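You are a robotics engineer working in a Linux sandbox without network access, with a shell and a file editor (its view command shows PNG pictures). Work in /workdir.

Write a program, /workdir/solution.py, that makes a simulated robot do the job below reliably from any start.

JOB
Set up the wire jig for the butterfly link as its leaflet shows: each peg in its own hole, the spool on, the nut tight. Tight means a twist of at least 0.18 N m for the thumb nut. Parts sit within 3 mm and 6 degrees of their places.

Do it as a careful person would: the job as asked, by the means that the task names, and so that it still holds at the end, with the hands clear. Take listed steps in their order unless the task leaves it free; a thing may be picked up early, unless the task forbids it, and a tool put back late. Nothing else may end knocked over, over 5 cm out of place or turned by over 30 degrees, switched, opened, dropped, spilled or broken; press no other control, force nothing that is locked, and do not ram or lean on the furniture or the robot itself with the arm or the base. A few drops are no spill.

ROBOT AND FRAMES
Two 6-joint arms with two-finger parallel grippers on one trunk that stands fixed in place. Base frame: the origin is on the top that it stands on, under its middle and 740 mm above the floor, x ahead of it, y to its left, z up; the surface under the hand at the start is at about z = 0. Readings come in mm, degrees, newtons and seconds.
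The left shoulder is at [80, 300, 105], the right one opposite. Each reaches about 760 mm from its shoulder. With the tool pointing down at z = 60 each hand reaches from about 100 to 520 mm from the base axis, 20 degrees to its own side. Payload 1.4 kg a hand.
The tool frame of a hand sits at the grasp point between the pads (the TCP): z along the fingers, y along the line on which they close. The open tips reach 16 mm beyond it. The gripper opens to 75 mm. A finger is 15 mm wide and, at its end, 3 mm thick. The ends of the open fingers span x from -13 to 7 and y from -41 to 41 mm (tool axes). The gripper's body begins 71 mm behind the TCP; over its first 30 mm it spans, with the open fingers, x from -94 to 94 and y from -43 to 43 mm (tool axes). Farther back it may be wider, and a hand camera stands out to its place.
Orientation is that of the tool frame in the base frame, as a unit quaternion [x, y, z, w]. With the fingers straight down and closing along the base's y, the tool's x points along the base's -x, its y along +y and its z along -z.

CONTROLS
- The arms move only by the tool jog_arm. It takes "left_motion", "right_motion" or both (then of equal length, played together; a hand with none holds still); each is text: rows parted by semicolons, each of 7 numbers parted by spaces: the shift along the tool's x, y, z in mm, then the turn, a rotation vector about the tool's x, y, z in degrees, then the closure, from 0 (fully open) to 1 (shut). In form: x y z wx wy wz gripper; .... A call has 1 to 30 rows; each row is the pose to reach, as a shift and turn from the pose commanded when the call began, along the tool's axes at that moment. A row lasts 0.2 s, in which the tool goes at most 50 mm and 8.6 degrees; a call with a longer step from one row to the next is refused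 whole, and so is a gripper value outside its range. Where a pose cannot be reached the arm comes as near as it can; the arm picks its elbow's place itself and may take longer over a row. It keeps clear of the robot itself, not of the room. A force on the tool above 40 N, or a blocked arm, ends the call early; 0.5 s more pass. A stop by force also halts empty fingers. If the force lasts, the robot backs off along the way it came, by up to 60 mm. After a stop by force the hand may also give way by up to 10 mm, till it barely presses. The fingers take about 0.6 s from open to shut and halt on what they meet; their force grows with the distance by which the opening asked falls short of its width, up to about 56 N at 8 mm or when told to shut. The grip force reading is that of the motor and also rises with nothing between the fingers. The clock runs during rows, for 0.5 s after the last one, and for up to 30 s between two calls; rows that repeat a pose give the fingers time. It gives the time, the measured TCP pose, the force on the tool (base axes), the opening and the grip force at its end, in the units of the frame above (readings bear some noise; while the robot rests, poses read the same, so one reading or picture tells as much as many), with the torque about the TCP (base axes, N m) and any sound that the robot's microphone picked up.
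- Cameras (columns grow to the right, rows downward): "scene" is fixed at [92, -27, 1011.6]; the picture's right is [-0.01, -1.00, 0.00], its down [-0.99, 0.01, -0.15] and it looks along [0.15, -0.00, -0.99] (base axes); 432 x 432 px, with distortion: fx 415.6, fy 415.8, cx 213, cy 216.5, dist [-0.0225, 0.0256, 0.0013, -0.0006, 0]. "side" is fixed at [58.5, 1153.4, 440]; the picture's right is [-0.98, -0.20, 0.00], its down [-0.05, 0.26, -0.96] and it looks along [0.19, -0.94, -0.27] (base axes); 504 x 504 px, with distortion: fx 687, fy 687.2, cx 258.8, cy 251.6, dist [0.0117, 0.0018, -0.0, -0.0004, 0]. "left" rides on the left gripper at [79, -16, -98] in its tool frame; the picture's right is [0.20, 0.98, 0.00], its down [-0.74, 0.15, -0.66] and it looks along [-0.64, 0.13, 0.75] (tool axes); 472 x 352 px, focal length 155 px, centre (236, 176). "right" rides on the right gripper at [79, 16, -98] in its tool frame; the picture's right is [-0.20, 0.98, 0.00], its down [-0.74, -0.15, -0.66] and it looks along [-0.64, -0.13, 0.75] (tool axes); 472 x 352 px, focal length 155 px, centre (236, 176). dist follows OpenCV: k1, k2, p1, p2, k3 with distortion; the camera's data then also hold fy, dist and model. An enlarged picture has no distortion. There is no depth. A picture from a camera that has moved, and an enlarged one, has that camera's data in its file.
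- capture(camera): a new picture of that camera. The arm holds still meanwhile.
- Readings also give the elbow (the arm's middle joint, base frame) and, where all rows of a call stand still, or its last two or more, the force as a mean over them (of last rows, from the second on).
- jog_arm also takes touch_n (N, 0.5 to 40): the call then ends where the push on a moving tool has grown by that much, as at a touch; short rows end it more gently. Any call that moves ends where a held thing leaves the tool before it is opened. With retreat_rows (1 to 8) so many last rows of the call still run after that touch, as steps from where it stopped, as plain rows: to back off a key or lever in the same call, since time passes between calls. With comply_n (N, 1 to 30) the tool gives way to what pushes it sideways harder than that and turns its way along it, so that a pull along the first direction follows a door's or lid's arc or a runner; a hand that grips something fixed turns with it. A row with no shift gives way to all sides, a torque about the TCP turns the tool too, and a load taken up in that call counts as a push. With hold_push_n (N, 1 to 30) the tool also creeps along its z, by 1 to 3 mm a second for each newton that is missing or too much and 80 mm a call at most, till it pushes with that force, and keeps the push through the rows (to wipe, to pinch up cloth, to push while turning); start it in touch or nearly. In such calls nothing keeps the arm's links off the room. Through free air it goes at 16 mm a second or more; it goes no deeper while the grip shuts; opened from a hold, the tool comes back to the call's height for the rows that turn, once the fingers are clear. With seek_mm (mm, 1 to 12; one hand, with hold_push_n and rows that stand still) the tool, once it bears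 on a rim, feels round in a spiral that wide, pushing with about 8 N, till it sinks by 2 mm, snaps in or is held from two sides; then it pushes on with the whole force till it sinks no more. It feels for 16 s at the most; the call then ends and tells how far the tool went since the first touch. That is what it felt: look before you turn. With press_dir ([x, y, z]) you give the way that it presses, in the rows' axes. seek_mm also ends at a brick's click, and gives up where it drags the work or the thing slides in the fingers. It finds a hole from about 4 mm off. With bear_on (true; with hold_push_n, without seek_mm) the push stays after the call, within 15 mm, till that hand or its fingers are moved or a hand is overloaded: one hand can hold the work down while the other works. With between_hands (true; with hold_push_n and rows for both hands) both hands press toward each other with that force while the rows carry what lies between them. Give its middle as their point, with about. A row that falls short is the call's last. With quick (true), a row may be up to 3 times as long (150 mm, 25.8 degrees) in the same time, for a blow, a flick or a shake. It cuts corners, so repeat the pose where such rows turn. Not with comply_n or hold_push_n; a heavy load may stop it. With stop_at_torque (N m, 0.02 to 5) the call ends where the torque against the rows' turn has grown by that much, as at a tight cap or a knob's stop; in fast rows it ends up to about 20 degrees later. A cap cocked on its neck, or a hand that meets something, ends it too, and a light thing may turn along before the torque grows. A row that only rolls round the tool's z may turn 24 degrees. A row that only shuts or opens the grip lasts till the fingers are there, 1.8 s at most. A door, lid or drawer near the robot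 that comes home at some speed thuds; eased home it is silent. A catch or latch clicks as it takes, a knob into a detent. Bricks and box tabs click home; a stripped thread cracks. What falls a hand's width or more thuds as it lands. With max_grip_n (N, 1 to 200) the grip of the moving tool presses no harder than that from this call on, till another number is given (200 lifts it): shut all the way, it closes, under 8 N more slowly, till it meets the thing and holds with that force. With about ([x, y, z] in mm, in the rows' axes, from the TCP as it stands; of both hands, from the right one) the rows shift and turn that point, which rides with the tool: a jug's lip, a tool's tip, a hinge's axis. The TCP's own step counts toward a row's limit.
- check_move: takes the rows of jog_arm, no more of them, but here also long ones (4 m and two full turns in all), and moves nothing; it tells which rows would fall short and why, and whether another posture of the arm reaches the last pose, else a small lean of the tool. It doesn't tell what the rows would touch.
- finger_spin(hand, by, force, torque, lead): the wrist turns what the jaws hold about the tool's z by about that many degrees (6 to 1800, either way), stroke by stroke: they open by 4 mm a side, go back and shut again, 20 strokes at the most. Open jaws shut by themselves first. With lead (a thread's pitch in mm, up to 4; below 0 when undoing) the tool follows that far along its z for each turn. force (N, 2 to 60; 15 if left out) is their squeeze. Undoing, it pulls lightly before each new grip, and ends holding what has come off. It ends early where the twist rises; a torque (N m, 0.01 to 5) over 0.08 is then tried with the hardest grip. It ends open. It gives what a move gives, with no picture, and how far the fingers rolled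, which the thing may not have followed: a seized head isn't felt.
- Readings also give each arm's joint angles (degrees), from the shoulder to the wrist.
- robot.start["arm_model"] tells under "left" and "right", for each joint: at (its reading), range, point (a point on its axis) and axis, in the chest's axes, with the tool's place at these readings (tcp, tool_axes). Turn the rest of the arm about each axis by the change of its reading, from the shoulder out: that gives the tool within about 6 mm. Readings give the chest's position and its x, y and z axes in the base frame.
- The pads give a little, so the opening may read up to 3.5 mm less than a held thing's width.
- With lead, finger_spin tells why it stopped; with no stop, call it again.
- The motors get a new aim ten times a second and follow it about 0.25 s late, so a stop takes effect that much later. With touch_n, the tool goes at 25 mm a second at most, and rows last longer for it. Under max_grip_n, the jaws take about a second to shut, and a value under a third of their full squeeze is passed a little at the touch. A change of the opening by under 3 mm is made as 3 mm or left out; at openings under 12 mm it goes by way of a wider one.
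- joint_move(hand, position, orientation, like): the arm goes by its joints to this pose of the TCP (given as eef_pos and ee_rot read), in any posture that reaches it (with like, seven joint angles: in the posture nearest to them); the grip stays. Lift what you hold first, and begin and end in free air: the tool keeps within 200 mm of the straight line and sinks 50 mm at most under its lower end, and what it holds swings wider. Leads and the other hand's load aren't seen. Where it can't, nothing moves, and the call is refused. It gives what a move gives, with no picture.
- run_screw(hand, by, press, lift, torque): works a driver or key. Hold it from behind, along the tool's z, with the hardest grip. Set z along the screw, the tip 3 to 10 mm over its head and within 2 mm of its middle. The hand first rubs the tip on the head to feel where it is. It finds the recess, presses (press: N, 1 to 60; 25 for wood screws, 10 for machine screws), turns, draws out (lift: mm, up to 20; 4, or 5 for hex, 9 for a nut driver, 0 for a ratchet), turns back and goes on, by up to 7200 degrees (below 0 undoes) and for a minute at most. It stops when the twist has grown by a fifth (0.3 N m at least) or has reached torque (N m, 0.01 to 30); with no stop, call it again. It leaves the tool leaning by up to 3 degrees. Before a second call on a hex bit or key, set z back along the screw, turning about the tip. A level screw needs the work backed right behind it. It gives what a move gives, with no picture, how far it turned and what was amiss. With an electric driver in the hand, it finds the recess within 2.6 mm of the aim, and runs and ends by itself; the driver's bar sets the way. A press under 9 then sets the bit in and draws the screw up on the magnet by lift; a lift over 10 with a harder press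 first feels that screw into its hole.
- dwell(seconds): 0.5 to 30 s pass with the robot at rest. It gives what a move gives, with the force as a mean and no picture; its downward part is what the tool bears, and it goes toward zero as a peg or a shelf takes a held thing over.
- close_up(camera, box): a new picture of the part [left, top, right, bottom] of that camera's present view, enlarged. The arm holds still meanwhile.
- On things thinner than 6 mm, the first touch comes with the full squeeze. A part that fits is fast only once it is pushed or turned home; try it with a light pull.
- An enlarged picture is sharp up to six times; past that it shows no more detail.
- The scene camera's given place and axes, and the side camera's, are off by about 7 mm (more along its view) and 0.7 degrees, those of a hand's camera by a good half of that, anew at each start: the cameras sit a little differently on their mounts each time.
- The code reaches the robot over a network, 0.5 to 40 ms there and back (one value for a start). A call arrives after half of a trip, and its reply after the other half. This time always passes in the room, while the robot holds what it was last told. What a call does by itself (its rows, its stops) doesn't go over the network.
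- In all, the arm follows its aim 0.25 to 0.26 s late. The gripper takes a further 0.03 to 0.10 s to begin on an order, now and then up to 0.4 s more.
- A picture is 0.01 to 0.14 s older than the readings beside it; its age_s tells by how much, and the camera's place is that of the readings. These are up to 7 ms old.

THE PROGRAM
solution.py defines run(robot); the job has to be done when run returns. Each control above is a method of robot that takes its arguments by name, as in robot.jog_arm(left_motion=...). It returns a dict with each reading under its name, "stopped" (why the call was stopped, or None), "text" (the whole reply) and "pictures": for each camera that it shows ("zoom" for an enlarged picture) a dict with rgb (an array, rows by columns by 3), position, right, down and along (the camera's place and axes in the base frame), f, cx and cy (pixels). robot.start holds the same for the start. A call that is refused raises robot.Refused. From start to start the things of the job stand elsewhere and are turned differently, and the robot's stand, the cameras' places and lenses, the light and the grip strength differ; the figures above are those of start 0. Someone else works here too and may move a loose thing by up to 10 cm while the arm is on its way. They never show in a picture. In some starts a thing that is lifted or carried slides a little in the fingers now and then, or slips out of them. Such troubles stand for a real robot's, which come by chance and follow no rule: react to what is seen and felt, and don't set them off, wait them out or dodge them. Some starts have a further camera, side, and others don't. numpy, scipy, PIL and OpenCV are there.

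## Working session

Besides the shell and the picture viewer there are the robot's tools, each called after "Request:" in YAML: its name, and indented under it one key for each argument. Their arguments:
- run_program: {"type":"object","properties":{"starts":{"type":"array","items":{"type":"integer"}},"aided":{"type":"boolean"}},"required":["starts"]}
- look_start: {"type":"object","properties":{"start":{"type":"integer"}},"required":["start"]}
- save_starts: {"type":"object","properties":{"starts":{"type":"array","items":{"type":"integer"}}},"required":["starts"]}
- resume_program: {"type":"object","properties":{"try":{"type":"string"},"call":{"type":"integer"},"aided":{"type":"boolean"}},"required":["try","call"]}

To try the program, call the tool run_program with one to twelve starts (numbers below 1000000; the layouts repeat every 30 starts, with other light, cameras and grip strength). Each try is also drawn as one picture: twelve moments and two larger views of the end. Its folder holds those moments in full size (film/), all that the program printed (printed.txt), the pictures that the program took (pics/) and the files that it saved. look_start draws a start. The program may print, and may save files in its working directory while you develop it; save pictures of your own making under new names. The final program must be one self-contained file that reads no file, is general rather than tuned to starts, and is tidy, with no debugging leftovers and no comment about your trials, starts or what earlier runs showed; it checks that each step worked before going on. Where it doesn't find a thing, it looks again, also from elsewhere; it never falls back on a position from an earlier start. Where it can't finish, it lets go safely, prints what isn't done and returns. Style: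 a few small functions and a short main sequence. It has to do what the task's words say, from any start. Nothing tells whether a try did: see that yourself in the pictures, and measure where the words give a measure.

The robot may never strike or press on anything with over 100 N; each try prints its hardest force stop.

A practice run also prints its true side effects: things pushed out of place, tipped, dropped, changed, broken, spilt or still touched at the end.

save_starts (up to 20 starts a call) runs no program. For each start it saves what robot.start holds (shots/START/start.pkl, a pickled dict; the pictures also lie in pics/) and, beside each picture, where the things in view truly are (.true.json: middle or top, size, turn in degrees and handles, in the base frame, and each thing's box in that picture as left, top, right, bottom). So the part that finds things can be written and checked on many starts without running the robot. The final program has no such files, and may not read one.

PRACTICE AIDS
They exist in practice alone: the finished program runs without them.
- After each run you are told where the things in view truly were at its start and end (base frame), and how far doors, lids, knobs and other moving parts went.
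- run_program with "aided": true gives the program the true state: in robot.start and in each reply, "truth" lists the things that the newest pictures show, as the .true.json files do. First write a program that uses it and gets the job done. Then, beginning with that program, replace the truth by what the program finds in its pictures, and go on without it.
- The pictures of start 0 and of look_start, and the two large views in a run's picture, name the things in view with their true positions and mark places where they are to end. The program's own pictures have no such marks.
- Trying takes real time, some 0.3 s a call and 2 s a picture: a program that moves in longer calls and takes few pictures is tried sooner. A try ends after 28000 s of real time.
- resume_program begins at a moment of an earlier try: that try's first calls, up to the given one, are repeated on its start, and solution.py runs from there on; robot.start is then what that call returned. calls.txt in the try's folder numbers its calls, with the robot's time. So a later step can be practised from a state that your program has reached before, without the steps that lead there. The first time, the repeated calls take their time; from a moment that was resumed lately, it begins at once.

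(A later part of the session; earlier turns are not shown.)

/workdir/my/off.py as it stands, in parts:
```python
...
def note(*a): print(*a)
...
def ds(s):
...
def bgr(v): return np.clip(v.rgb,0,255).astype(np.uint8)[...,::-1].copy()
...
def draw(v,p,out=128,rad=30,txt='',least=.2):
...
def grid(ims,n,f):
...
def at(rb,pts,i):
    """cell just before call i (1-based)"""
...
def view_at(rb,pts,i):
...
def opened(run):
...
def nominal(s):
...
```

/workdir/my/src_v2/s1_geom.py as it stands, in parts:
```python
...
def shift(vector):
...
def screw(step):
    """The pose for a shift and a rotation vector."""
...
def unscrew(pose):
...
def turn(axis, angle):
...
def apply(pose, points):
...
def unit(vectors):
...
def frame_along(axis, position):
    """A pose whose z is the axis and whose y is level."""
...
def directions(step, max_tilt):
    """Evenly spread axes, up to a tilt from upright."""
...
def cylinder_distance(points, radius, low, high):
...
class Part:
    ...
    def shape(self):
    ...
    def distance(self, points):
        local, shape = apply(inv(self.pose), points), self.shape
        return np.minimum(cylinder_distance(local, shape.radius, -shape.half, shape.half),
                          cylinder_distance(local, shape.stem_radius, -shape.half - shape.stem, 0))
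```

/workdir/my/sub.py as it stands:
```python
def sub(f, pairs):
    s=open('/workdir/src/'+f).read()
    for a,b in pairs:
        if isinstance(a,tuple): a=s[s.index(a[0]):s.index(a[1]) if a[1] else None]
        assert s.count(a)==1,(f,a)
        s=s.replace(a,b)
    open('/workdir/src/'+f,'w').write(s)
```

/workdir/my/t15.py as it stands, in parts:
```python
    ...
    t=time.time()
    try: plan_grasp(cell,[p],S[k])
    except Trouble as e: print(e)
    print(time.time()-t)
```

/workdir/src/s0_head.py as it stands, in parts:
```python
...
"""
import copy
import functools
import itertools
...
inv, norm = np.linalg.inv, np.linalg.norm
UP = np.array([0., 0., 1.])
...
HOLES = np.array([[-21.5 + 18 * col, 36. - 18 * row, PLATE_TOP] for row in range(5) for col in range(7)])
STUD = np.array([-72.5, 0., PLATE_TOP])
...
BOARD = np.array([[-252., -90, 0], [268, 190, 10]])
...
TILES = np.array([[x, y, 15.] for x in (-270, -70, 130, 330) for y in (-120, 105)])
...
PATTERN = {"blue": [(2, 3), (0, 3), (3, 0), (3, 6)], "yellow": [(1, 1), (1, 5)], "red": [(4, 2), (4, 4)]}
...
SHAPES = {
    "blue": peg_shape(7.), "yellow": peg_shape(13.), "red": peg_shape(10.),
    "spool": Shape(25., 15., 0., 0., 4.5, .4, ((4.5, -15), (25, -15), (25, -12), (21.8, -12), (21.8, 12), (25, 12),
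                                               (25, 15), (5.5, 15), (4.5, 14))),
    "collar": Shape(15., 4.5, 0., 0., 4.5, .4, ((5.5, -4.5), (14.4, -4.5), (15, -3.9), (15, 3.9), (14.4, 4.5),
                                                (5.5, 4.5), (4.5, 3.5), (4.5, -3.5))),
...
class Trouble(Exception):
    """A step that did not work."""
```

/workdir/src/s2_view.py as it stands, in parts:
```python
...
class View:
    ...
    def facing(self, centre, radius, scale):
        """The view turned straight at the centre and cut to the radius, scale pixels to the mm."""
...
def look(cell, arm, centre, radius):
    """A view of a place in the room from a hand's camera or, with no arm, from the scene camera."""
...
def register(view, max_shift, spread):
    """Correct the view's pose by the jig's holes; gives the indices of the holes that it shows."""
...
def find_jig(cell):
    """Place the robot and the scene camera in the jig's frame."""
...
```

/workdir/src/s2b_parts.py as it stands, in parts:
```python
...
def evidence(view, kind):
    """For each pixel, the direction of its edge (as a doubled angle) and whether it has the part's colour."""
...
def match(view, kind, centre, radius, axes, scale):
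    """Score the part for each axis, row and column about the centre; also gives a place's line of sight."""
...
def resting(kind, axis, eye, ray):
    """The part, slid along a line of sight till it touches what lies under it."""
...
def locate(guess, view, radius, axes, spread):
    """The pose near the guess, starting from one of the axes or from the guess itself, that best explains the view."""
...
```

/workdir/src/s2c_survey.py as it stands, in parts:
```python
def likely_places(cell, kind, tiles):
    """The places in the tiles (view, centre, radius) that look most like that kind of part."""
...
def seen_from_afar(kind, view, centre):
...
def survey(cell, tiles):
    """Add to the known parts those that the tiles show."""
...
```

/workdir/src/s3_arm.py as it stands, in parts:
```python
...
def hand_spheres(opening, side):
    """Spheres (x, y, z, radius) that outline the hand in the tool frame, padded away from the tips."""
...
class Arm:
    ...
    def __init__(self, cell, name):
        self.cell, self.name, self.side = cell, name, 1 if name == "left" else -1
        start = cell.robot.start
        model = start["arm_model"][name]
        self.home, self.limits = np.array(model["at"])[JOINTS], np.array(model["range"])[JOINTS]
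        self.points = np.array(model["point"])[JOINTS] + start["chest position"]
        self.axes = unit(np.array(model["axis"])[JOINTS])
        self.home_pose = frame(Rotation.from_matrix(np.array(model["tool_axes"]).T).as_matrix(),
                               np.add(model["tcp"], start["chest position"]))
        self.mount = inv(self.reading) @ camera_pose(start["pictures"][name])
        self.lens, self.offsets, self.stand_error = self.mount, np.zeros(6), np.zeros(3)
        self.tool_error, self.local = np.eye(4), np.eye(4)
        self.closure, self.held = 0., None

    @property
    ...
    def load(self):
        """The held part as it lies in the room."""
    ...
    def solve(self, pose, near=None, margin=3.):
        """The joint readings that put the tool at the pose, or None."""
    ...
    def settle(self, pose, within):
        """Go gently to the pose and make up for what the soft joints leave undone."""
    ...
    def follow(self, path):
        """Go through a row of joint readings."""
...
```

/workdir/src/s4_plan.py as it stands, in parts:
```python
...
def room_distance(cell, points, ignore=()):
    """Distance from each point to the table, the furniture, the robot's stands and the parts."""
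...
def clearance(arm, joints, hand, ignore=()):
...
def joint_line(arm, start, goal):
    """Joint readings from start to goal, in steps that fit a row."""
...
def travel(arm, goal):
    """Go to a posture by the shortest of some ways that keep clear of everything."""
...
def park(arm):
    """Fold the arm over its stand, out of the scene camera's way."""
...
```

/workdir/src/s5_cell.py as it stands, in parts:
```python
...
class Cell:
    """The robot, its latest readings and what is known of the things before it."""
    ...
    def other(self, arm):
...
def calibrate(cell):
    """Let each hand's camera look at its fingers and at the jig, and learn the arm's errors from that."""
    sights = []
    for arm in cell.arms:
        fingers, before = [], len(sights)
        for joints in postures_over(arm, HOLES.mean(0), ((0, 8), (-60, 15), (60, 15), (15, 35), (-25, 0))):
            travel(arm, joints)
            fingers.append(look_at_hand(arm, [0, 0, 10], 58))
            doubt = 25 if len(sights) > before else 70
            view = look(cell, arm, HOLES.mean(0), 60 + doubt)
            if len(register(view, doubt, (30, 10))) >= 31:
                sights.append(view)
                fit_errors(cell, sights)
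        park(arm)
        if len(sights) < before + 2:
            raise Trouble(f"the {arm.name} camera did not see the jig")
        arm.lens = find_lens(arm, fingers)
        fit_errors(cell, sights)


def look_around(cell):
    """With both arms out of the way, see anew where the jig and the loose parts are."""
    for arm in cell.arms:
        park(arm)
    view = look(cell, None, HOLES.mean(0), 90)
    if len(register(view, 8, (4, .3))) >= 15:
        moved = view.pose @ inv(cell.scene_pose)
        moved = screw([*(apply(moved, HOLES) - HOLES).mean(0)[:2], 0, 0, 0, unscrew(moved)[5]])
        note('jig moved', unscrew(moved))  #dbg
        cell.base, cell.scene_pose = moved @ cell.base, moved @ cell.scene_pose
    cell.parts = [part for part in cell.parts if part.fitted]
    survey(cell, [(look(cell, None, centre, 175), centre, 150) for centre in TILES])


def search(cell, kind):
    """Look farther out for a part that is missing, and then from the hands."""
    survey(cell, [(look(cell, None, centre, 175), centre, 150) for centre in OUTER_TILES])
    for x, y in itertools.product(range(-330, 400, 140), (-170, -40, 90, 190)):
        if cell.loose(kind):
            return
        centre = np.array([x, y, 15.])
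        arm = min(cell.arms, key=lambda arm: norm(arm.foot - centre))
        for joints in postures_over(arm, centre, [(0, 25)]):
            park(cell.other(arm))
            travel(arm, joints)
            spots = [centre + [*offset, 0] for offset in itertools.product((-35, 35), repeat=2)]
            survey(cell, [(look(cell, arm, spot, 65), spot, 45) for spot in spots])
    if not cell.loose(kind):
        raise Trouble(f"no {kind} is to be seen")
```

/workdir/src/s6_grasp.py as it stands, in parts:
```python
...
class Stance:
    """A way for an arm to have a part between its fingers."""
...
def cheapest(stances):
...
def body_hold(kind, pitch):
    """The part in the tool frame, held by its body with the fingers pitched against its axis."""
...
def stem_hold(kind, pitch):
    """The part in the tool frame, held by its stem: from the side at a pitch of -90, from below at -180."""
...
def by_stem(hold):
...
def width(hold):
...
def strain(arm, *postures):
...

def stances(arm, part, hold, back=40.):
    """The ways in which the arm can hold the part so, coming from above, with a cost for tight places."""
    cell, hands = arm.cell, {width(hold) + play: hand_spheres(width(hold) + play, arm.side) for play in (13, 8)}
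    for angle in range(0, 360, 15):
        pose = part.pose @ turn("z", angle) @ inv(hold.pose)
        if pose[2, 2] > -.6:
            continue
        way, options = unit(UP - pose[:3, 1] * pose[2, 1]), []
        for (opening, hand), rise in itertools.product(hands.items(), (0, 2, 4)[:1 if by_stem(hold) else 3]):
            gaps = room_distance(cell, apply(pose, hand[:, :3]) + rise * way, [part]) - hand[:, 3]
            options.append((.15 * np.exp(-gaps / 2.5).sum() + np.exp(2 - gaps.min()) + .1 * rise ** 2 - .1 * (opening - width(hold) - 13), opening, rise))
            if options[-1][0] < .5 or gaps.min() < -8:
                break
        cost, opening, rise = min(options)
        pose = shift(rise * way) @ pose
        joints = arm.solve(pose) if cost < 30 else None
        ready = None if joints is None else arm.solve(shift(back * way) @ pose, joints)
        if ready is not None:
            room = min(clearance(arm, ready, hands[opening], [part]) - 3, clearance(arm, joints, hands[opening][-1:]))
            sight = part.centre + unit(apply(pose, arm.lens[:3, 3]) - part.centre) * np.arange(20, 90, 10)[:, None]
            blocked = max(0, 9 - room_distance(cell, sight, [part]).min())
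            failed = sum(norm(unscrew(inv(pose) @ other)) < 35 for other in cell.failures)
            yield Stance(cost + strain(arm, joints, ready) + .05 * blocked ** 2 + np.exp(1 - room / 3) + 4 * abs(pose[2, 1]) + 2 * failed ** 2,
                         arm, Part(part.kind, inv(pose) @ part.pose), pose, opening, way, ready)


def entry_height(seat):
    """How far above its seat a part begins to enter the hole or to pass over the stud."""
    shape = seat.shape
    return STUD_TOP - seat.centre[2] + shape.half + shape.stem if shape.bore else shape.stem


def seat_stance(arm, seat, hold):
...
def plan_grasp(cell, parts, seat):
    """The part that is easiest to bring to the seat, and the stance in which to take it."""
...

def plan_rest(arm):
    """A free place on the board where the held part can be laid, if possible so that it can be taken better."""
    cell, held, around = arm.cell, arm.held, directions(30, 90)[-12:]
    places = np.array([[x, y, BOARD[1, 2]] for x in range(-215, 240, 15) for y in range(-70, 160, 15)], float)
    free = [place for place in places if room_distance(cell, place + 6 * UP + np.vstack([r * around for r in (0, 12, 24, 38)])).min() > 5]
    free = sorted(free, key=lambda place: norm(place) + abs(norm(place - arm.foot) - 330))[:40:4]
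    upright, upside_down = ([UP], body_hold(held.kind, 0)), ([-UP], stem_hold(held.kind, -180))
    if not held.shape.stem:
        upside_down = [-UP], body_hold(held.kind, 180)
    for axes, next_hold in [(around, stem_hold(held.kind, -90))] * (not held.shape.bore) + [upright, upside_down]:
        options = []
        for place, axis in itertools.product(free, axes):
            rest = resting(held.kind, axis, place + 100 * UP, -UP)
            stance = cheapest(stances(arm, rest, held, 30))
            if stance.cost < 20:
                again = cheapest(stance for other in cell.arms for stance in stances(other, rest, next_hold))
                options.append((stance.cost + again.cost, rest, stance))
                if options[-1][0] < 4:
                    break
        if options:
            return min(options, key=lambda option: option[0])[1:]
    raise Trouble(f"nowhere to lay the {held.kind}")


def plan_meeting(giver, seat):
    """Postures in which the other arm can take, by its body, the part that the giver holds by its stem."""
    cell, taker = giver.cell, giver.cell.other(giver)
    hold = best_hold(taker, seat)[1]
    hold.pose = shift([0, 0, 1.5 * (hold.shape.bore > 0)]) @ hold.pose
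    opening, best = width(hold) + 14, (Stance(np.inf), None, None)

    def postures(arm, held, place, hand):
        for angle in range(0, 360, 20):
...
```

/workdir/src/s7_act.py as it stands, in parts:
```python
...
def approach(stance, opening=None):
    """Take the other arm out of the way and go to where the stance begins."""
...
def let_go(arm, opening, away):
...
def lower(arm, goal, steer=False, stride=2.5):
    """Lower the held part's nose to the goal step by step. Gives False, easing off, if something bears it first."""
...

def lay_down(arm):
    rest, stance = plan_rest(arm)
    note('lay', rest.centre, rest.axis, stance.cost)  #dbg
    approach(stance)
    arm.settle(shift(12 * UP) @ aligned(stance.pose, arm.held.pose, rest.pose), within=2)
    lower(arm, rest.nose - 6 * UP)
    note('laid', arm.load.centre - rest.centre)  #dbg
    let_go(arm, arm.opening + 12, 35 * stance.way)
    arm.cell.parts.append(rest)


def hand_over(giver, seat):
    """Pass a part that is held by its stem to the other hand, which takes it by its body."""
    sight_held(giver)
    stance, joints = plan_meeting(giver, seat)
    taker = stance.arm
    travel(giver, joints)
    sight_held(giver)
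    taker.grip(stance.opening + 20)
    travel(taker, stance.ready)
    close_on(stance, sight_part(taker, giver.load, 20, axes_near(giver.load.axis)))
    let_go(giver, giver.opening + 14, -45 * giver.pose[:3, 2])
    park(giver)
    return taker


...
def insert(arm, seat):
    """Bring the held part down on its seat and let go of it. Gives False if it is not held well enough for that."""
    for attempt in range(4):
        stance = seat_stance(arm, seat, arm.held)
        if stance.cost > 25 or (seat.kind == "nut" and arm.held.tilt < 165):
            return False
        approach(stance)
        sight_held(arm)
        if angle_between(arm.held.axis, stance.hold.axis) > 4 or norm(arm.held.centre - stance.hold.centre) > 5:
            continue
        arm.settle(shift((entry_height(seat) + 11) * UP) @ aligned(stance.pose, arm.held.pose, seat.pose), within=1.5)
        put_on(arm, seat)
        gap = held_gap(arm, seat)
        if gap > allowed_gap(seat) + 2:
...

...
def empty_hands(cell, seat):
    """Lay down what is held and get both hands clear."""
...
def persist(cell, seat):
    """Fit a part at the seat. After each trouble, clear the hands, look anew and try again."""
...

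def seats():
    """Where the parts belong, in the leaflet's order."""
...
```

```bash
cd /workdir && python3 - <<'E'
exec(open('my/sub.py').read())
sub('s6_grasp.py',[(('def stances(','def entry_height('),'''def eased(cell, part, pose, way, hands, offsets):
    """The cost of having the fingers about the part, with the opening and the slight shift that suit the room best."""
    options, widest = [], max(hands)
    for (opening, hand), (rise, aside) in itertools.product(hands.items(), offsets):
        moved = shift(rise * way + aside * pose[:3, 0]) @ pose
        gaps = room_distance(cell, apply(moved, hand[:, :3]), [part]) - hand[:, 3]
        options.append((.15 * np.exp(-gaps / 2.5).sum() + np.exp(2 - gaps.min()) + .1 * (rise ** 2 + aside ** 2 + widest - opening), opening, moved))
        if options[-1][0] < .5 or gaps.min() < -9:
            break
    return min(options, key=lambda option: option[0])


def stances(arm, part, hold, back=40.):
    """The ways in which the arm can hold the part so, coming from above, with a cost for tight places."""
    cell, hands = arm.cell, {width(hold) + play: hand_spheres(width(hold) + play, arm.side) for play in (13, 8)}
    for angle in range(0, 360, 15):
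        pose = part.pose @ turn("z", angle) @ inv(hold.pose)
        if pose[2, 2] > -.6:
            continue
        way, offsets = unit(UP - pose[:3, 1] * pose[2, 1]), [(0, 0), (2, 0), (4, 0), (2, 3.5 * np.sign(pose[2, 0]))]
        cost, opening, pose = eased(cell, part, pose, way, hands, offsets[:1] if by_stem(hold) or hold is arm.held else offsets)
        joints = arm.solve(pose) if cost < 30 else None
        ready = None if joints is None else arm.solve(shift(back * way) @ pose, joints)
        if ready is not None:
            room = min(clearance(arm, ready, hands[opening], [part]) - 3, clearance(arm, joints, hands[opening][:0]))
            sight = part.centre + unit(apply(pose, arm.lens[:3, 3]) - part.centre) * np.arange(20, 90, 10)[:, None]
            blocked = max(0, 9 - room_distance(cell, sight, [part]).min())
            failed = sum(norm(unscrew(inv(pose) @ other)) < 35 for other in cell.failures)
            cost += strain(arm, joints, ready) + .05 * blocked ** 2 + np.exp(1 - room / 3) + 4 * abs(pose[2, 1]) + 2 * failed ** 2
            yield Stance(cost, arm, Part(part.kind, inv(pose) @ part.pose), pose, opening, way, ready)


'''),
(('def plan_rest(','def plan_meeting('),'''def plan_rest(arm):
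    """A free place on the board to lay the held part: how it is put there, how it comes to rest, and the stance."""
    cell, kind, around = arm.cell, arm.held.kind, directions(30, 90)[-12:]
    places = np.array([[x, y, BOARD[1, 2]] for x in range(-215, 240, 15) for y in range(-55, 160, 15)], float)
    free = [place for place in places if room_distance(cell, place + 6 * UP + np.vstack([r * around for r in (0, 12, 24, 38)])).min() > 5]
    free = sorted(free, key=lambda place: norm(place) + abs(norm(place - arm.foot) - 330))[:40:4]
    for tilt in (0, 15, 30, 180, 165, 150, 45, 135) if arm.held.shape.bore else (90, 0, 180, 60, 120):
        options, rest_tilt = [], 180 * (tilt > 90) if arm.held.shape.bore or tilt % 180 == 0 else 90
        next_hold = stem_hold(kind, -rest_tilt) if rest_tilt and arm.held.shape.stem else body_hold(kind, rest_tilt)
        for place, heading in itertools.product(free, range(0, 360 if tilt % 180 else 1, 30)):
            put, rest = (resting(kind, (turn("z", heading) @ turn("y", angle))[:3, 2], place + 100 * UP, -UP) for angle in (tilt, rest_tilt))
            stance = cheapest(stances(arm, put, arm.held, 30))
            if stance.cost < 15:
                again = cheapest(stance for other in cell.arms for stance in stances(other, rest, next_hold))
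                options.append((stance.cost + again.cost, put, rest, stance))
                if options[-1][0] < 4 + .3 * len(options):
                    break
        if options:
            return min(options, key=lambda option: option[0])[1:]
    raise Trouble(f"nowhere to lay the {kind}")


''')])
sub('s7_act.py',[(('def lay_down(','def hand_over('),'''def lay_down(arm):
    put, rest, stance = plan_rest(arm)
    note('lay', put.centre, put.axis, stance.cost)  #dbg
    approach(stance)
    arm.settle(shift(12 * UP) @ stance.pose, within=2)
    lower(arm, put.nose - 8 * UP)
    note('laid', arm.load.centre - put.centre)  #dbg
    let_go(arm, arm.opening + 12, 35 * stance.way)
    arm.cell.parts.append(rest)


''')])
s=open('my/t15.py').read()
s=s.replace("    try: plan_grasp(cell,[p],S[k])\n","""    try:
        q,st=plan_grasp(cell,[p],S[k]);st.arm.held=st.hold;cell.parts.remove(p);print(time.time()-t,'seat cost',seat_stance(st.arm,S[k],st.hold).cost)
        put,rest,s2=plan_rest(st.arm);print('rest',put.centre,put.tilt,s2.cost)
""");open('my/t15.py','w').write(s)
E
python3 my/t15.py | sed -E 's/ +/ /g; s/(\.[0-9][0-9])[0-9]+/\1/g' | grep -v array
```

```text
plan collar [-255.6 102.01 13.5 ] 45 left cost 27.47 4.27 hold [-1.19 0. 15.63] [ 0.94 0. -0.34] open 43.0 [ 50.89 -3.01 130.17 75.32 92.65 -10.02]
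6.12 seat cost inf
rest [-20. 110. 23.5] 45.00 2.33
15.72
plan nut [-262.15 -62.74 12.5 ] 45 left cost 26.91 3.71 hold [-1.25 0. 15.6 ] [ 0.94 -0. -0.34] open 39.0 [ 45.52 -3.34 130.67 73.93 84.24 -11.08]
0.96 seat cost inf
rest [-80. 110. 22.5] 45.00 1.26
8.81
plan nut [-243.33 -124.28 4.5 ] 180 right cost 9.68 0.88 hold [ 1. 0. 21.6] [ 0. -0. 1.] open 27.0 [104.32 37.53 67.31 72.82 89.22 -36.99]
1.10 seat cost inf
rest [ 25. 110. 14.5] 179.99 0.25
4.75
plan collar [-130.49 -96.39 11.5 ] 32 left cost 28.18 3.78 hold [-3.64 -0. 13.89] [ 0.77 -0. -0.64] open 43.0 [ -6.41 -5.98 130.02 70.93 78.03 4.89]
6.41 seat cost 5.67
rest [-35. 110. 18.] 15.00 1.46
7.90
plan nut [-251.19 -57.23 22. ] 46 left cost 17.46 0.86 hold [ 0.5 0. 12. ] [-0.17 -0. -0.98] open 39.0 [-56.78 16.46 114.01 78.09 69.02 27.78]
1.94 seat cost 0.18
rest [-35. 110. 19.5] 0.00 0.52
2.65
plan nut [-230.11 -99.98 13.5 ] 59 right cost 18.08 0.88 hold [ 0.5 0. 12. ] [ 0.34 0. -0.94] open 39.0 [ 89.46 26.58 88.58 48.64 125.38 66.32]
1.05 seat cost 0.68
rest [ 40. 110. 19.5] 0.00 1.06
1.73
plan nut [-251.5 -98.66 13.5 ] 56 left cost 18.16 0.96 hold [ 0.5 0. 12. ] [ 0.34 0. -0.94] open 39.0 [-50.79 -45.32 147.26 61.32 53.9 -62.48]
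0.74 seat cost 0.61
rest [-50. 110. 19.5] 0.00 1.01
1.47
plan nut [-223.16 -101.69 11.5 ] 22 left cost 1.84 1.67 hold [ 1.24 0. 13.86] [-0. -0. -1.] open 39.0 [ 68.39 -32.56 139.2 68.08 110.31 66.31]
0.36 seat cost 0.13
rest [-125. 95. 19.5] 0.00 0.22
1.11
```

```bash
cd /workdir && python3 - <<'E'
exec(open('my/sub.py').read())
sub('s5_cell.py',[(('def look_around(','def search('),'''def follow_jig(cell):
    """With both arms out of the way, see anew where the jig is, since it may slide."""
    for arm in cell.arms:
        park(arm)
    view = look(cell, None, HOLES.mean(0), 90)
    if len(register(view, 9, (4, .3))) >= 12:
        moved = view.pose @ inv(cell.scene_pose)
        moved = screw([*(apply(moved, HOLES) - HOLES).mean(0)[:2], 0, 0, 0, unscrew(moved)[5]])
        note('jig moved', unscrew(moved))  #dbg
        cell.base, cell.scene_pose = moved @ cell.base, moved @ cell.scene_pose


def look_around(cell):
    """See whether the fitted pegs are still in their holes, and where the loose parts are."""
    follow_jig(cell)
    view = look(cell, None, HOLES.mean(0), 90)
    note('still', [round(locate(part, view, 3, [], [2] * 6).score, 2) for part in cell.parts if part.fitted])  #dbg
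    cell.parts = [part for part in cell.parts if part.fitted and (part.shape.bore or locate(part, view, 3, [], [2] * 6).score > .7)]
    if len(cell.parts) < len(SEATS):
        survey(cell, [(look(cell, None, centre, 175), centre, 150) for centre in TILES])


'''),
('''    sights = []
    for arm in cell.arms:
        fingers, before = [], len(sights)
''','''    sights = []
    for arm in cell.arms:
        park(cell.other(arm))
        fingers, before = [], len(sights)
''')])
sub('s1_geom.py',[('''                          cylinder_distance(local, shape.stem_radius, -shape.half - shape.stem, 0))
''','''                          cylinder_distance(local, shape.stem_radius, -shape.half - shape.stem, 0))


# where the parts belong, in the leaflet's order
SEATS = [Part(kind, shift(place + SHAPES[kind].half * UP), fitted=True) for kind, place in
         [(kind, HOLES[7 * row + col]) for kind, holes in PATTERN.items() for row, col in holes]
         + [("spool", STUD), ("collar", STUD + 30 * UP), ("nut", STUD + 44 * UP)]]
''')])
sub('s7_act.py',[('(seat.kind == "nut" and arm.held.tilt < 165)','arm.held.tilt < (165 if seat.kind == "nut" else 137)'),
(('def seats(',None),'''def unfilled(cell):
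    return [seat for seat in SEATS if seat not in cell.parts]


def give_up(cell):
    """Leave nothing in the hands and take them away, as far as that can be done."""
    with contextlib.suppress(Trouble):
        empty_hands(cell, (unfilled(cell) or SEATS)[0])
    for arm in cell.arms:
        with contextlib.suppress(Trouble):
            if arm.held:
                lower(arm, arm.load.nose * [1, 1, 0] - 8 * UP)
                let_go(arm, arm.opening + 12, 35 * UP)
            park(arm)


def run(robot):
    cell = Cell(robot)
    try:
        find_jig(cell)
        calibrate(cell)
        look_around(cell)
        for _ in range(3):
            for seat in unfilled(cell):
                persist(cell, seat)
            look_around(cell)
            if not unfilled(cell):
                note('DONE')  #dbg
                return
    except Trouble as trouble:
        print(f"Stopped: {trouble}.")
        note('TROUBLE final', trouble)  #dbg
        give_up(cell)
    print("Not fitted:", ", ".join(seat.kind for seat in unfilled(cell)) or "nothing")
''')])
sub('s0_head.py',[('import copy\n','import contextlib\nimport copy\n')])
E
sed -i 's/seats()/SEATS/' my/t15.py my/t6.py; my/build.sh; grep -n "park(" src/s5_cell.py
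```

```text
94:        park(cell.other(arm))
104:        park(arm)
114:        park(arm)
142:            park(cell.other(arm))
```

```bash
cd /workdir && python3 my/tab.py 0 20 | grep "^==" | cut -c1-62 | paste - -; cat > my/t18.py <<'E'
exec(open('/workdir/my/off.py').read())
cells=[nominal(s) for s in (4,10,12,13,14,16,17)]
for s,c in zip((4,10,12,13,14,16,17),cells): c.state=ds(s)['start']
for s in (0,1,2,3,5,6,7,9):
    rb,pts=opened(f'015_start{s}');c=at(rb,pts,70);c.state=rb.start;c.robot=None;cells.append(c)
for cell in cells:
    out=[]
    for arm in cell.arms:
        goal = np.array([55. * arm.side * arm.axes[0, 2], -35, 108, 80, 90, 0]);hand=hand_spheres(75,arm.side)
        c=[clearance(arm,j,hand) for j in np.linspace(arm.joints,goal,20)];out.append(f'{c[0]:.0f} {min(c):.0f} {c[-1]:.0f}')
    print(out)
E
python3 my/t18.py
```

```text
== 0 [399.8, 296.1, 129.9] [399.4, -297.1, 130.6] ['scene', 'r	== 1 [399.8, 296.4, 124.4] [399.4, -296.6, 130.6] ['scene', 'r
== 2 [400.0, 296.3, 115.8] [399.5, -296.6, 130.6] ['scene', 'r	== 3 [399.6, 296.1, 130.3] [399.0, -296.4, 130.7] ['scene', 'r
== 4 [309.2, 296.0, 181.0] [399.7, -296.7, 130.5] ['scene', 'r	== 5 [239.4, 461.4, 129.2] [399.4, -296.8, 130.7] ['scene', 'r
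== 6 [399.2, 296.5, 129.5] [399.7, -297.5, 131.6] ['scene', 'r	== 7 [399.7, 296.6, 121.7] [399.1, -296.6, 130.7] ['scene', 'r
== 8 [399.5, 296.3, 133.8] [399.5, -297.2, 130.7] ['scene', 'r	== 9 [399.3, 296.1, 117.3] [399.3, -296.4, 130.7] ['scene', 'r
== 10 [397.5, 296.1, 131.9] [399.4, -297.3, 130.7] ['scene', '	== 11 [399.3, 296.1, 121.8] [399.3, -297.0, 130.1] ['scene', '
== 12 [399.5, 296.4, 117.0] [399.1, -297.2, 130.3] ['scene', '	== 13 [399.4, 296.4, 127.5] [400.0, -296.6, 130.6] ['scene', '
== 14 [399.1, 296.4, 130.1] [399.8, -296.4, 130.7] ['scene', '	== 15 [399.2, 296.3, 131.8] [399.2, -296.3, 130.6] ['scene', '
== 16 [399.5, 296.1, 110.7] [399.2, -296.8, 130.7] ['scene', '	== 17 [399.8, 296.4, 116.0] [399.8, -296.8, 130.6] ['scene', '
== 18 [399.5, 296.2, 130.7] [399.6, -296.6, 130.8] ['scene', '	== 19 [399.7, 296.3, 130.2] [399.3, -297.1, 130.6] ['scene', '
['-8 -8 85', '64 64 108']
['71 71 105', '76 76 107']
['27 27 106', '66 53 107']
['61 61 107', '32 31 108']
['79 79 104', '19 19 105']
['-18 -18 94', '66 54 108']
['11 11 106', '57 48 108']
['78 78 104', '24 24 101']
['65 65 106', '85 63 108']
['88 88 103', '58 58 101']
['29 29 104', '63 63 107']
['69 69 106', '77 77 108']
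['51 51 106', '19 19 108']
['56 56 107', '45 37 105']
['63 63 107', '18 18 97']
```

```bash
cd /workdir && python3 - <<'E'
exec(open('my/sub.py').read())
sub('s3_arm.py',[('''        self.closure, self.held = 0., None
''','''        self.parked = np.array([55. * self.side * self.axes[0, 2], -35, 108, 80, 90, 0])
        self.closure, self.held = 0., None
''')])
sub('s4_plan.py',[('''    goal = np.array([55. * arm.side * arm.axes[0, 2], -35, 108, 80, 90, 0])
    if np.abs(arm.joints - goal).max() > 5:
        travel(arm, goal)''','''    if np.abs(arm.joints - arm.parked).max() > 5:
        travel(arm, arm.parked)''')])
sub('s5_cell.py',[('''        park(cell.other(arm))
        fingers,''','''        fingers,''')])
sub('s7_act.py',[('''        find_jig(cell)
''','''        for arm in cell.arms:
            arm.follow(joint_line(arm, arm.joints, arm.parked))
        find_jig(cell)
''')])
E
my/build.sh
```

```text
(no output)
```

Request:
run_program:
  starts: [4,5,13,16]

```text
start 4: the program ran to its end; ended at 1099 s after 805 calls; force stops 0; side effects: none; picture: runs/017_start4/film.png
truly, at the start (base frame, mm): small blue peg middle [248.0, -244.0, 15.0], turned 172.0 degrees; small blue peg middle [256.0, -166.0, 25.0], turned 123.0 degrees; small blue peg middle [366.0, -14.0, 25.0], turned 24.0 degrees; small blue peg middle [126.0, -71.0, 15.0], turned -1.0 degrees; medium red peg middle [404.0, -44.0, 25.0], turned 51.0 degrees; medium red peg middle [509.0, -86.0, 25.0], turned 17.0 degrees; large yellow peg middle [293.0, -282.0, 15.0], turned 107.0 degrees; large yellow peg middle [260.0, 148.0, 25.0], turned -121.0 degrees; copper wire spool middle [228.0, 221.0, 25.0], turned -16.0 degrees; brake collar middle [140.0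, 244.0, 13.0], turned 153.0 degrees; thumb nut middle [65.0, 112.0, 17.0], turned -27.0 degrees; short brown ring cone middle [309.0, 451.0, 28.0], turned -50.0 degrees; wire jig leaflet middle [485.0, 171.0, 133.0], turned -50.0 degrees; tall brown ring cone middle [303.0, 505.0, 40.0], turned -50.0 degrees; teal t-shirt middle [612.0, -412.0, 36.0], its own corners (two of the hem, then the upper outer ends) [[666.0, -470.0, 5.0], [614.0, -419.0, 5.0], [656.0, -311.0, 5.0], [588.0, -503.0, 5.0]], the middle of its top edge [576.0, -333.0, 9.0], 20% lying open; white basket middle [621.0, -408.0, 43.0], turned 40.0 degrees
truly, at the end (base frame, mm): small blue peg middle [197.0, -14.0, 32.0], turned -143.0 degrees; small blue peg middle [273.0, -21.0, 32.0], turned 147.0 degrees; small blue peg middle [266.0, -97.0, 32.0], turned 25.0 degrees; small blue peg middle [246.0, -44.0, 32.0], turned -16.0 degrees; medium red peg middle [207.0, -53.0, 32.0], turned 65.0 degrees; medium red peg middle [230.0, -81.0, 32.0], turned 93.0 degrees; large yellow peg middle [283.0, -60.0, 32.0], turned 153.0 degrees; large yellow peg middle [237.0, -5.0, 32.0], turned -140.0 degrees; copper wire spool middle [178.0, 36.0, 43.0], turned 6.0 degrees; brake collar middle [140.0, 244.0, 13.0], turned 154.0 degrees; thumb nut middle [65.0, 112.0, 17.0], turned -27.0 degrees; short brown ring cone middle [309.0, 451.0, 28.0], turned -50.0 degrees; tall brown ring cone middle [303.0, 505.0, 40.0], turned -50.0 degrees; wire jig leaflet middle [485.0, 171.0, 133.0], turned -50.0 degrees
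spool: the jig's holes are not to be seen
collar: no way to take the collar
collar: the collar is not where it was
collar: no way to take the collar
collar: no way to take the collar
collar: no way to take the collar
collar: no way to take the collar
collar: no way to take the collar
collar: no way to take the collar
collar: no way to take the collar
collar: no way to take the collar
collar: no way to take the collar
collar: no way to take the collar
Stopped: the collar could not be fitted.
Not fitted: collar, nut

start 5: the program ran to its end; ended at 2226 s after 1963 calls; force stops 0; side effects: none; picture: runs/017_start5/film.png
truly, at the start (base frame, mm): small blue peg middle [176.0, -178.0, 15.0], turned -115.0 degrees; small blue peg middle [195.0, -206.0, 15.0], turned -140.0 degrees; small blue peg middle [291.0, 122.0, 25.0], turned -23.0 degrees; small blue peg middle [239.0, -318.0, 7.0], turned -52.0 degrees; medium red peg middle [310.0, 164.0, 25.0], turned 101.0 degrees; medium red peg middle [443.0, -230.0, 15.0], turned 35.0 degrees; large yellow peg middle [345.0, -342.0, 15.0], turned 5.0 degrees; large yellow peg middle [414.0, 11.0, 25.0], turned -141.0 degrees; copper wire spool middle [170.0, 174.0, 25.0], turned -20.0 degrees; brake collar middle [147.0, 82.0, 15.0], turned -146.0 degrees; thumb nut middle [-10.0, 87.0, 7.0], turned 14.0 degrees; short beige ring cone middle [294.0, 509.0, 28.0], turned -55.0 degrees; tall beige ring cone middle [293.0, 563.0, 40.0], turned -55.0 degrees; tall brown ring cone middle [356.0, 472.0, 40.0], turned -55.0 degrees; short brown ring cone middle [357.0, 418.0, 28.0], turned -55.0 degrees; teal t-shirt middle [579.0, -469.0, 36.0], its own corners (two of the hem, then the upper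 outer ends) [[628.0, -531.0, 5.0], [580.0, -476.0, 5.0], [632.0, -372.0, 5.0], [547.0, -557.0, 5.0]], the middle of its top edge [551.0, -386.0, 9.0], 20% lying open
truly, at the end (base frame, mm): small blue peg middle [278.0, -48.0, 32.0], turned -102.0 degrees; small blue peg middle [249.0, -68.0, 32.0], turned -104.0 degrees; small blue peg middle [203.0, -33.0, 32.0], turned -54.0 degrees; small blue peg middle [264.0, -123.0, 32.0], turned -60.0 degrees; medium red peg middle [209.0, -73.0, 32.0], turned 71.0 degrees; medium red peg middle [229.0, -103.0, 32.0], turned 80.0 degrees; large yellow peg middle [243.0, -28.0, 32.0], turned 64.0 degrees; large yellow peg middle [283.0, -88.0, 32.0], turned -173.0 degrees; copper wire spool middle [190.0, 19.0, 43.0], turned -36.0 degrees; brake collar middle [190.0, 20.0, 63.0], turned 108.0 degrees; thumb nut middle [190.0, 19.0, 75.0], turned 57.0 degrees; short beige ring cone middle [294.0, 509.0, 28.0], turned -55.0 degrees; tall beige ring cone middle [293.0, 563.0, 40.0], turned -55.0 degrees; tall brown ring cone middle [356.0, 472.0, 40.0], turned -55.0 degrees; short brown ring cone middle [357.0, 418.0, 28.0], turned -55.0 degrees; wire jig middle [230.0, -41.0, 46.0], turned -56.0 degrees
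blue: stopped in row 3 (right hand): the force on the tool changed by as much as was asked; the commanded pose now lies on the row's line, as far along as the tool got
blue: stopped in row 16 (right hand): the held thing left the tool; the commanded pose is now the measured one
red: it is not clear how the red lies
spool: the jig's holes are not to be seen
nut: the nut is not in the fingers
nut: the nut is not in the fingers
nut: no way to take the nut
nut: the nut is not in the fingers
nut: the nut is not in its place
nut: the nut sits badly in the fingers
nut: the nut is not on the stud
nut: the nut is not where it was
nut: it is not clear how the nut lies
nut: no nut is to be seen
nut: no nut is to be seen
nut: no nut is to be seen
Stopped: the nut could not be fitted.
Not fitted: nut

start 13: the program ran to its end; ended at 1926 s after 1409 calls; force stops 0; side effects: none; picture: runs/017_start13/film.png
truly, at the start (base frame, mm): small blue peg middle [320.0, -246.0, 15.0], turned -76.0 degrees; small blue peg middle [275.0, -76.0, 18.0], turned -32.0 degrees; small blue peg middle [401.0, 87.0, 25.0], turned -60.0 degrees; small blue peg middle [234.0, -63.0, 25.0], turned 123.0 degrees; medium red peg middle [381.0, -14.0, 25.0], turned 76.0 degrees; medium red peg middle [394.0, -227.0, 10.0], turned -8.0 degrees; large yellow peg middle [282.0, -257.0, 15.0], turned -28.0 degrees; large yellow peg middle [472.0, 181.0, 25.0], turned -48.0 degrees; copper wire spool middle [348.0, 218.0, 25.0], turned 176.0 degrees; brake collar middle [335.0, 323.0, 9.0], turned 177.0 degrees; thumb nut middle [195.0, 211.0, 17.0], turned -33.0 degrees; teal t-shirt middle [407.0, -490.0, 36.0], its own corners (two of the hem, then the upper outer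 ends) [[421.0, -568.0, 5.0], [405.0, -497.0, 5.0], [500.0, -430.0, 5.0], [337.0, -553.0, 5.0]], the middle of its top edge [421.0, -404.0, 9.0], 20% lying open; white basket middle [417.0, -492.0, 43.0], turned 6.0 degrees; short brown ring cone middle [629.0, 397.0, 28.0], turned -84.0 degrees; wire jig middle [300.0, 51.0, 46.0], turned -84.0 degrees; wire jig leaflet middle [619.0, 79.0, 133.0], turned -84.0 degrees
truly, at the end (base frame, mm): small blue peg middle [293.0, -37.0, 32.0], turned -28.0 degrees; small blue peg middle [276.0, -75.0, 17.0], turned 6.0 degrees; small blue peg middle [340.0, 23.0, 32.0], turned -59.0 degrees; small blue peg middle [304.0, 19.0, 32.0], turned -178.0 degrees; medium red peg middle [271.0, -3.0, 32.0], turned 38.0 degrees; medium red peg middle [267.0, 33.0, 32.0], turned -157.0 degrees; large yellow peg middle [319.0, 57.0, 32.0], turned -73.0 degrees; large yellow peg middle [326.0, -15.0, 32.0], turned -33.0 degrees; copper wire spool middle [293.0, 124.0, 43.0], turned 145.0 degrees; brake collar middle [293.0, 124.0, 62.0], turned 40.0 degrees; thumb nut middle [293.0, 124.0, 74.0], turned 5.0 degrees; teal t-shirt middle [407.0, -490.0, 36.0], its own corners (two of the hem, then the upper outer ends) [[421.0, -568.0, 5.0], [405.0, -497.0, 5.0], [500.0, -430.0, 5.0], [337.0, -553.0, 5.0]], the middle of its top edge [421.0, -404.0, 9.0], 20% lying open; white basket middle [417.0, -492.0, 43.0], turned 6.0 degrees; wire jig middle [301.0, 51.0, 46.0], turned -84.0 degrees
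blue: the blue is not where it was
blue: the blue is not where it was
blue: the blue is not where it was
red: stopped in row 19 (right hand): the held thing left the tool; the commanded pose is now the measured one
red: stopped in row 14 (left hand): the held thing left the tool; the commanded pose is now the measured one
red: the red is not where it was
red: stopped in row 5 (right hand): the held thing left the tool; the commanded pose is now the measured one
Not fitted: blue

start 16: the program ran to its end; ended at 1027 s after 660 calls; force stops 0; side effects: none; picture: runs/017_start16/film.png
truly, at the start (base frame, mm): small blue peg middle [331.0, -311.0, 7.0], turned -166.0 degrees; small blue peg middle [231.0, -254.0, 17.0], turned -75.0 degrees; small blue peg middle [452.0, -169.0, 25.0], turned -6.0 degrees; small blue peg middle [156.0, -90.0, 15.0], turned 20.0 degrees; medium red peg middle [452.0, -112.0, 25.0], turned -128.0 degrees; medium red peg middle [459.0, -226.0, 25.0], turned 153.0 degrees; large yellow peg middle [308.0, -335.0, 15.0], turned -86.0 degrees; large yellow peg middle [441.0, 3.0, 25.0], turned -73.0 degrees; copper wire spool middle [332.0, 128.0, 25.0], turned 35.0 degrees; brake collar middle [138.0, 84.0, 15.0], turned -144.0 degrees; thumb nut middle [129.0, 231.0, 12.0], turned 9.0 degrees; short brown ring cone middle [534.0, 377.0, 28.0], turned -77.0 degrees; short beige ring cone middle [509.0, 484.0, 28.0], turned -77.0 degrees; teal t-shirt middle [423.0, -531.0, 36.0], its own corners (two of the hem, then the upper outer ends) [[445.0, -607.0, 5.0], [421.0, -538.0, 5.0], [507.0, -460.0, 5.0], [361.0, -602.0, 5.0]], the middle of its top edge [426.0, -444.0, 9.0], 20% lying open; white basket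 middle [432.0, -532.0, 43.0], turned 13.0 degrees; tall beige ring cone middle [527.0, 534.0, 40.0], turned -77.0 degrees
truly, at the end (base frame, mm): small blue peg middle [363.0, -398.0, 7.0], turned 33.0 degrees; small blue peg middle [228.0, 10.0, 32.0], turned 92.0 degrees; small blue peg middle [293.0, -31.0, 32.0], turned 117.0 degrees; small blue peg middle [258.0, -39.0, 32.0], turned 6.0 degrees; medium red peg middle [452.0, -112.0, 25.0], turned -128.0 degrees; medium red peg middle [459.0, -226.0, 25.0], turned 153.0 degrees; large yellow peg middle [308.0, -335.0, 15.0], turned -86.0 degrees; large yellow peg middle [441.0, 3.0, 25.0], turned -73.0 degrees; copper wire spool middle [332.0, 128.0, 25.0], turned 35.0 degrees; brake collar middle [138.0, 84.0, 15.0], turned -144.0 degrees; thumb nut middle [129.0, 231.0, 11.0], turned 8.0 degrees; teal t-shirt middle [423.0, -531.0, 36.0], its own corners (two of the hem, then the upper outer ends) [[445.0, -607.0, 5.0], [421.0, -538.0, 5.0], [507.0, -460.0, 5.0], [361.0, -602.0, 5.0]], the middle of its top edge [426.0, -444.0, 9.0], 20% lying open; white basket middle [432.0, -532.0, 43.0], turned 13.0 degrees; short beige ring cone middle [509.0, 484.0, 28.0], turned -77.0 degrees; short brown ring cone middle [534.0, 377.0, 28.0], turned -77.0 degrees; tall beige ring cone middle [527.0, 534.0, 40.0], turned -77.0 degrees
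blue: no way to take the blue
blue: no way to take the blue
blue: no way to take the blue
blue: no way to take the blue
blue: no way to take the blue
blue: no way to take the blue
blue: no way to take the blue
blue: no way to take the blue
blue: no way to take the blue
blue: no way to take the blue
blue: no way to take the blue
blue: no way to take the blue
Stopped: the blue could not be fitted.
Not fitted: blue, yellow, yellow, red, red, spool, collar, nut
```

```bash
cd /workdir; cat > my/n.sh <<'E'
#!/bin/bash
# notes of a run between two calls: n.sh 015_start0 170 212 [exclude]
awk -v a=$2 -v b=$3 '$1>=a && $1<=b' /workdir/runs/$1/notes.txt | grep -vE "${4:-zzzz}|survey [a-z]+ \[\]" | sed -E 's/raw \[[^]]*\] moved/mv/; s/([0-9]+[0-9]\.[0-9])[0-9]+/\1/g; s/ +/ /g; s/\[ /[/g; s/ \]/]/g; s/\.0,/,/g; s/, /,/g; s/\. / /g' | cut -c1-170
E
my/n.sh 017_start4 350 480 "down"
```

```text
354 jig 14 [-0.3 -0.2 -0.43 -0.01 -0.02 -0.]
355 held [-0.72 -0.01 11.9] mv [-0.06 -0.02 0.11] axis [-0.15 0.01 -0.99] turned 1.19 score 1.01 open 18.7
355 gap [-0.15 0.94 0.31] [0.02 0.64 8.4]
358 jig 18 [0.39 0.22 0.77 -0.07 0.02 0.02]
359 SEATED red [0.21 0.02 0.26] 0.43 1.83
359 plan red [233.3 174.7 30.] 0 right cost 2.22 0.01 hold [0.5 -0 12.] [-0.34 -0 -0.94] open 33.0 [24.8 44.3 53.1 63.1 88.8 -0.76]
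362 sight red [231.7 174.7 30.] raw 29.2 moved [-1.59 0 0.] tilt 0.14 turned 0.14 score 1.75
368 sight red [231.8 175.1 30.4] raw 30.6 moved [0.1 0.42 0.46] tilt 0.16 turned 0.03 score 1.74
371 sight red [232.0 174.8 30.1] raw 29.9 moved [0.23 -0.32 -0.28] tilt 0.25 turned 0.09 score 1.63
372 closing [-0.19 -0.67 0.11] [-0.33 0 -0.94]
374 held [-2.42 -0.12 10.7] mv [-2.73 -0.12 -1.39] axis [-0.33 -0 -0.94] turned 0.47 score 0.93 open 18.7
377 held [-2.37 -0.05 10.6] mv [0.05 0.07 -0.09] axis [-0.33 -0 -0.94] turned 0.26 score 1.01 open 18.7
382 jig 13 [0.62 -1.83 -0.21 -0.11 -0.04 0.16]
387 jig 13 [0.25 -0.33 -0.5 0.09 -0.03 0.04]
396 jig 13 [-0.04 -0.51 -0.23 0.16 -0.12 0.13]
397 held [-2.39 -0.07 10.5] mv [-0.02 -0.02 -0.04] axis [-0.33 -0 -0.95] turned 0.29 score 0.80 open 18.7
397 gap [-0.94 0.65 0.12] [1.04 -1.4 12.]
400 jig 17 [-0.39 0.97 1.06 -0.27 0.05 -0.21]
401 SEATED red [0.05 0.07 0.37] 0.92 1.67
401 plan spool [-182.3 155.9 25.] 0 left cost 0.41 0.11 hold [0.5 0 12.] [-0 -0 -1.] open 63.0 [28.0 -9.68 124.1 63.5 88.8 -8.11]
407 sight spool [-185.2 157.4 25.5] raw 23.4 moved [-2.96 1.57 0.5] tilt 0.62 turned 0.62 score 1.96
411 sight spool [-185.4 157.4 25.4] raw 25.7 moved [-0.14 -0 -0.07] tilt 0.66 turned 0.07 score 2.11
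414 sight spool [-185.6 156.7 25.0] raw 25.4 moved [-0.19 -0.72 -0.34] tilt 0.74 turned 0.08 score 2.04
416 closing [-0.29 -0.07 -0.68] [0 -0 -1.]
418 held [-0.56 0.2 10.7] mv [-0.77 0.2 -0.61] axis [0 -0.01 -1.] turned 0.23 score 1.76 open 48.6
421 held [-0.44 0.15 10.5] mv [0.11 -0.05 -0.11] axis [0 -0.01 -1.] turned 0.10 score 1.75 open 48.6
426 TROUBLE the jig's holes are not to be seen
427 lay [-20 110 25.] [0 0 1.] 0.12
441 laid [-0.17 0.24 -1.68]
446 jig moved [0.07 0.15 0 0 0 0.01]
447 still [np.float64(1.82),np.float64(1.84),np.float64(1.83),np.float64(1.82),np.float64(1.8),np.float64(1.8),np.float64(1.82),np.float64(1.81)]
459 survey spool [([-19,110,25.0],0,1.56),([-160,-167,15.0],0,0.96),([-161,-152,15.0],0,0.84),([-209,-193,28.0],75,0.55)]
463 survey nut [([-202,-38,20.0],0,1.32),([218,-40,38.0],90,0.46),([148,-39,38.0],90,0.28),([-146,-179,13.0],90,0.6)]
467 survey collar [([-149,-125,15.0],90,0.8),([-117,-179,15.0],90,0.92),([-119,-138,15.0],90,0.92),([-355,109,16.0],75,0.89)]
471 jig 23 [0.86 -0.48 1.56 0.14 0.08 -0.12]
472 SEATED spool [8.72 2.89 20.3] 14.7 -0.05
472 plan spool [-18.6 109.8 25.] 0 left cost 0.55 0.08 hold [0.5 0 12.] [-0 0 -1.] open 63.0 [45.8 22.9 87.5 67.4 88.8 -5.28]
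478 sight spool [-20.8 110.5 25.] raw 23.3 moved [-2.21 0.78 0.] tilt 0.39 turned 0.39 score 1.88
```

```bash
cd /workdir && sed -i "s/round(locate(part, view, 3, \[\], \[2\] \* 6).score, 2)/round(float(locate(part, view, 3, [], [2] * 6).score), 2)/" src/s5_cell.py; grep -E "survey collar|plan collar|sight collar" runs/017_start4/notes.txt | head -5 | cut -c1-200; cat > my/t13.py <<'E'
exec(open('/workdir/my/off.py').read())
rb,pts=opened('017_start4');ims=[]
i0=[i for i,n in rb.notes if n.startswith('still')][0]
tiles=[(view_at(rb,pts,i0+1+k)[1],c,150) for k,c in enumerate(TILES)];cell=at(rb,pts,i0+1)
print([c.round() for c in itertools.islice(likely_places(cell,'collar',tiles),25)])
p=Part('collar',frame_along(np.array([-.7,.13,.71]),[-255.6,102,13.5]));v=tiles[1][0]
sc,ray=match(v,'collar',p.centre,10,directions(22.5,90),1.);print(sc.max());q=seen_from_afar('collar',v,p.centre);print(q.centre,q.axis,q.score)
f=v.facing(p.centre,50,1.);ev=evidence(f,'collar')
ims=[bgr(tiles[0][0]),bgr(v),draw(v,q,432,30),cv2.resize(bgr(f),(432,432),interpolation=0),cv2.resize((128+120*ev).astype(np.uint8),(432,432),interpolation=0),cv2.resize(bgr(view_at(rb,pts,426)[1]),(432,432))]
grid(ims,3,'my/a.jpg')
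E
python3 my/t13.py | sed -E 's/array\(//g; s/ +/ /g'
```

```text
72 survey collar [([-132.0, -123.0, 15.0], 90, 0.82), ([-117.0, -180.0, 15.0], 90, 0.91), ([-119.0, -138.0, 15.0], 90, 0.92), ([-192.0, -127.0, 15.0], 90, 0.82)]
467 survey collar [([-149.0, -125.0, 15.0], 90, 0.8), ([-117.0, -179.0, 15.0], 90, 0.92), ([-119.0, -138.0, 15.0], 90, 0.92), ([-355.0, 109.0, 16.0], 75, 0.89)]
540 survey collar [([-102.0, 2.0, 43.0], 90, 0.93), ([-117.0, -179.0, 15.0], 90, 0.91), ([-149.0, -125.0, 15.0], 90, 0.8), ([-119.0, -138.0, 15.0], 90, 0.91)]
545 plan collar [-101.71    1.95   43.  ] 90 left cost 24.95 1.15 hold [ 0.5  0.  12. ] [-0.87  0.    0.5 ] open 43.00 [ 72.95 -20.73 130.33  40.45 100.29  18.95]
550 sight collar [-113.14  -19.5    41.5 ] raw 35.03 moved [-11.43 -21.45  -1.5 ] tilt 44.45 turned 45.55 score 1.28
[[-203., -39., 20.]), [-140., -125., 15.]), [-115., -176., 15.]), [-125., -140., 15.]), [-189., -126., 15.]), [-357., 109., 15.]), [254., 163., 26.]), [419., 118., 16.]), [423., 161., 16.]), [-126., -192., 15.]), [423., -40., 15.]), [423., 30., 15.]), [423., -58., 16.]), [423., -14., 16.]), [419., 91., 15.]), [423., 136., 16.]), [419., 45., 16.]), [423., 12., 16.]), [-200., -149., 15.]), [253., 128., 26.]), [253., -70., 26.]), [419., 66., 15.]), [-151., -195., 15.]), [144., -82., 25.]), [-228., -83., 25.])]
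0.7574982439599386
[-255.72 103.87 13.5 ] [-0.7 -0.13 0.71] 0.8006645222020343
```

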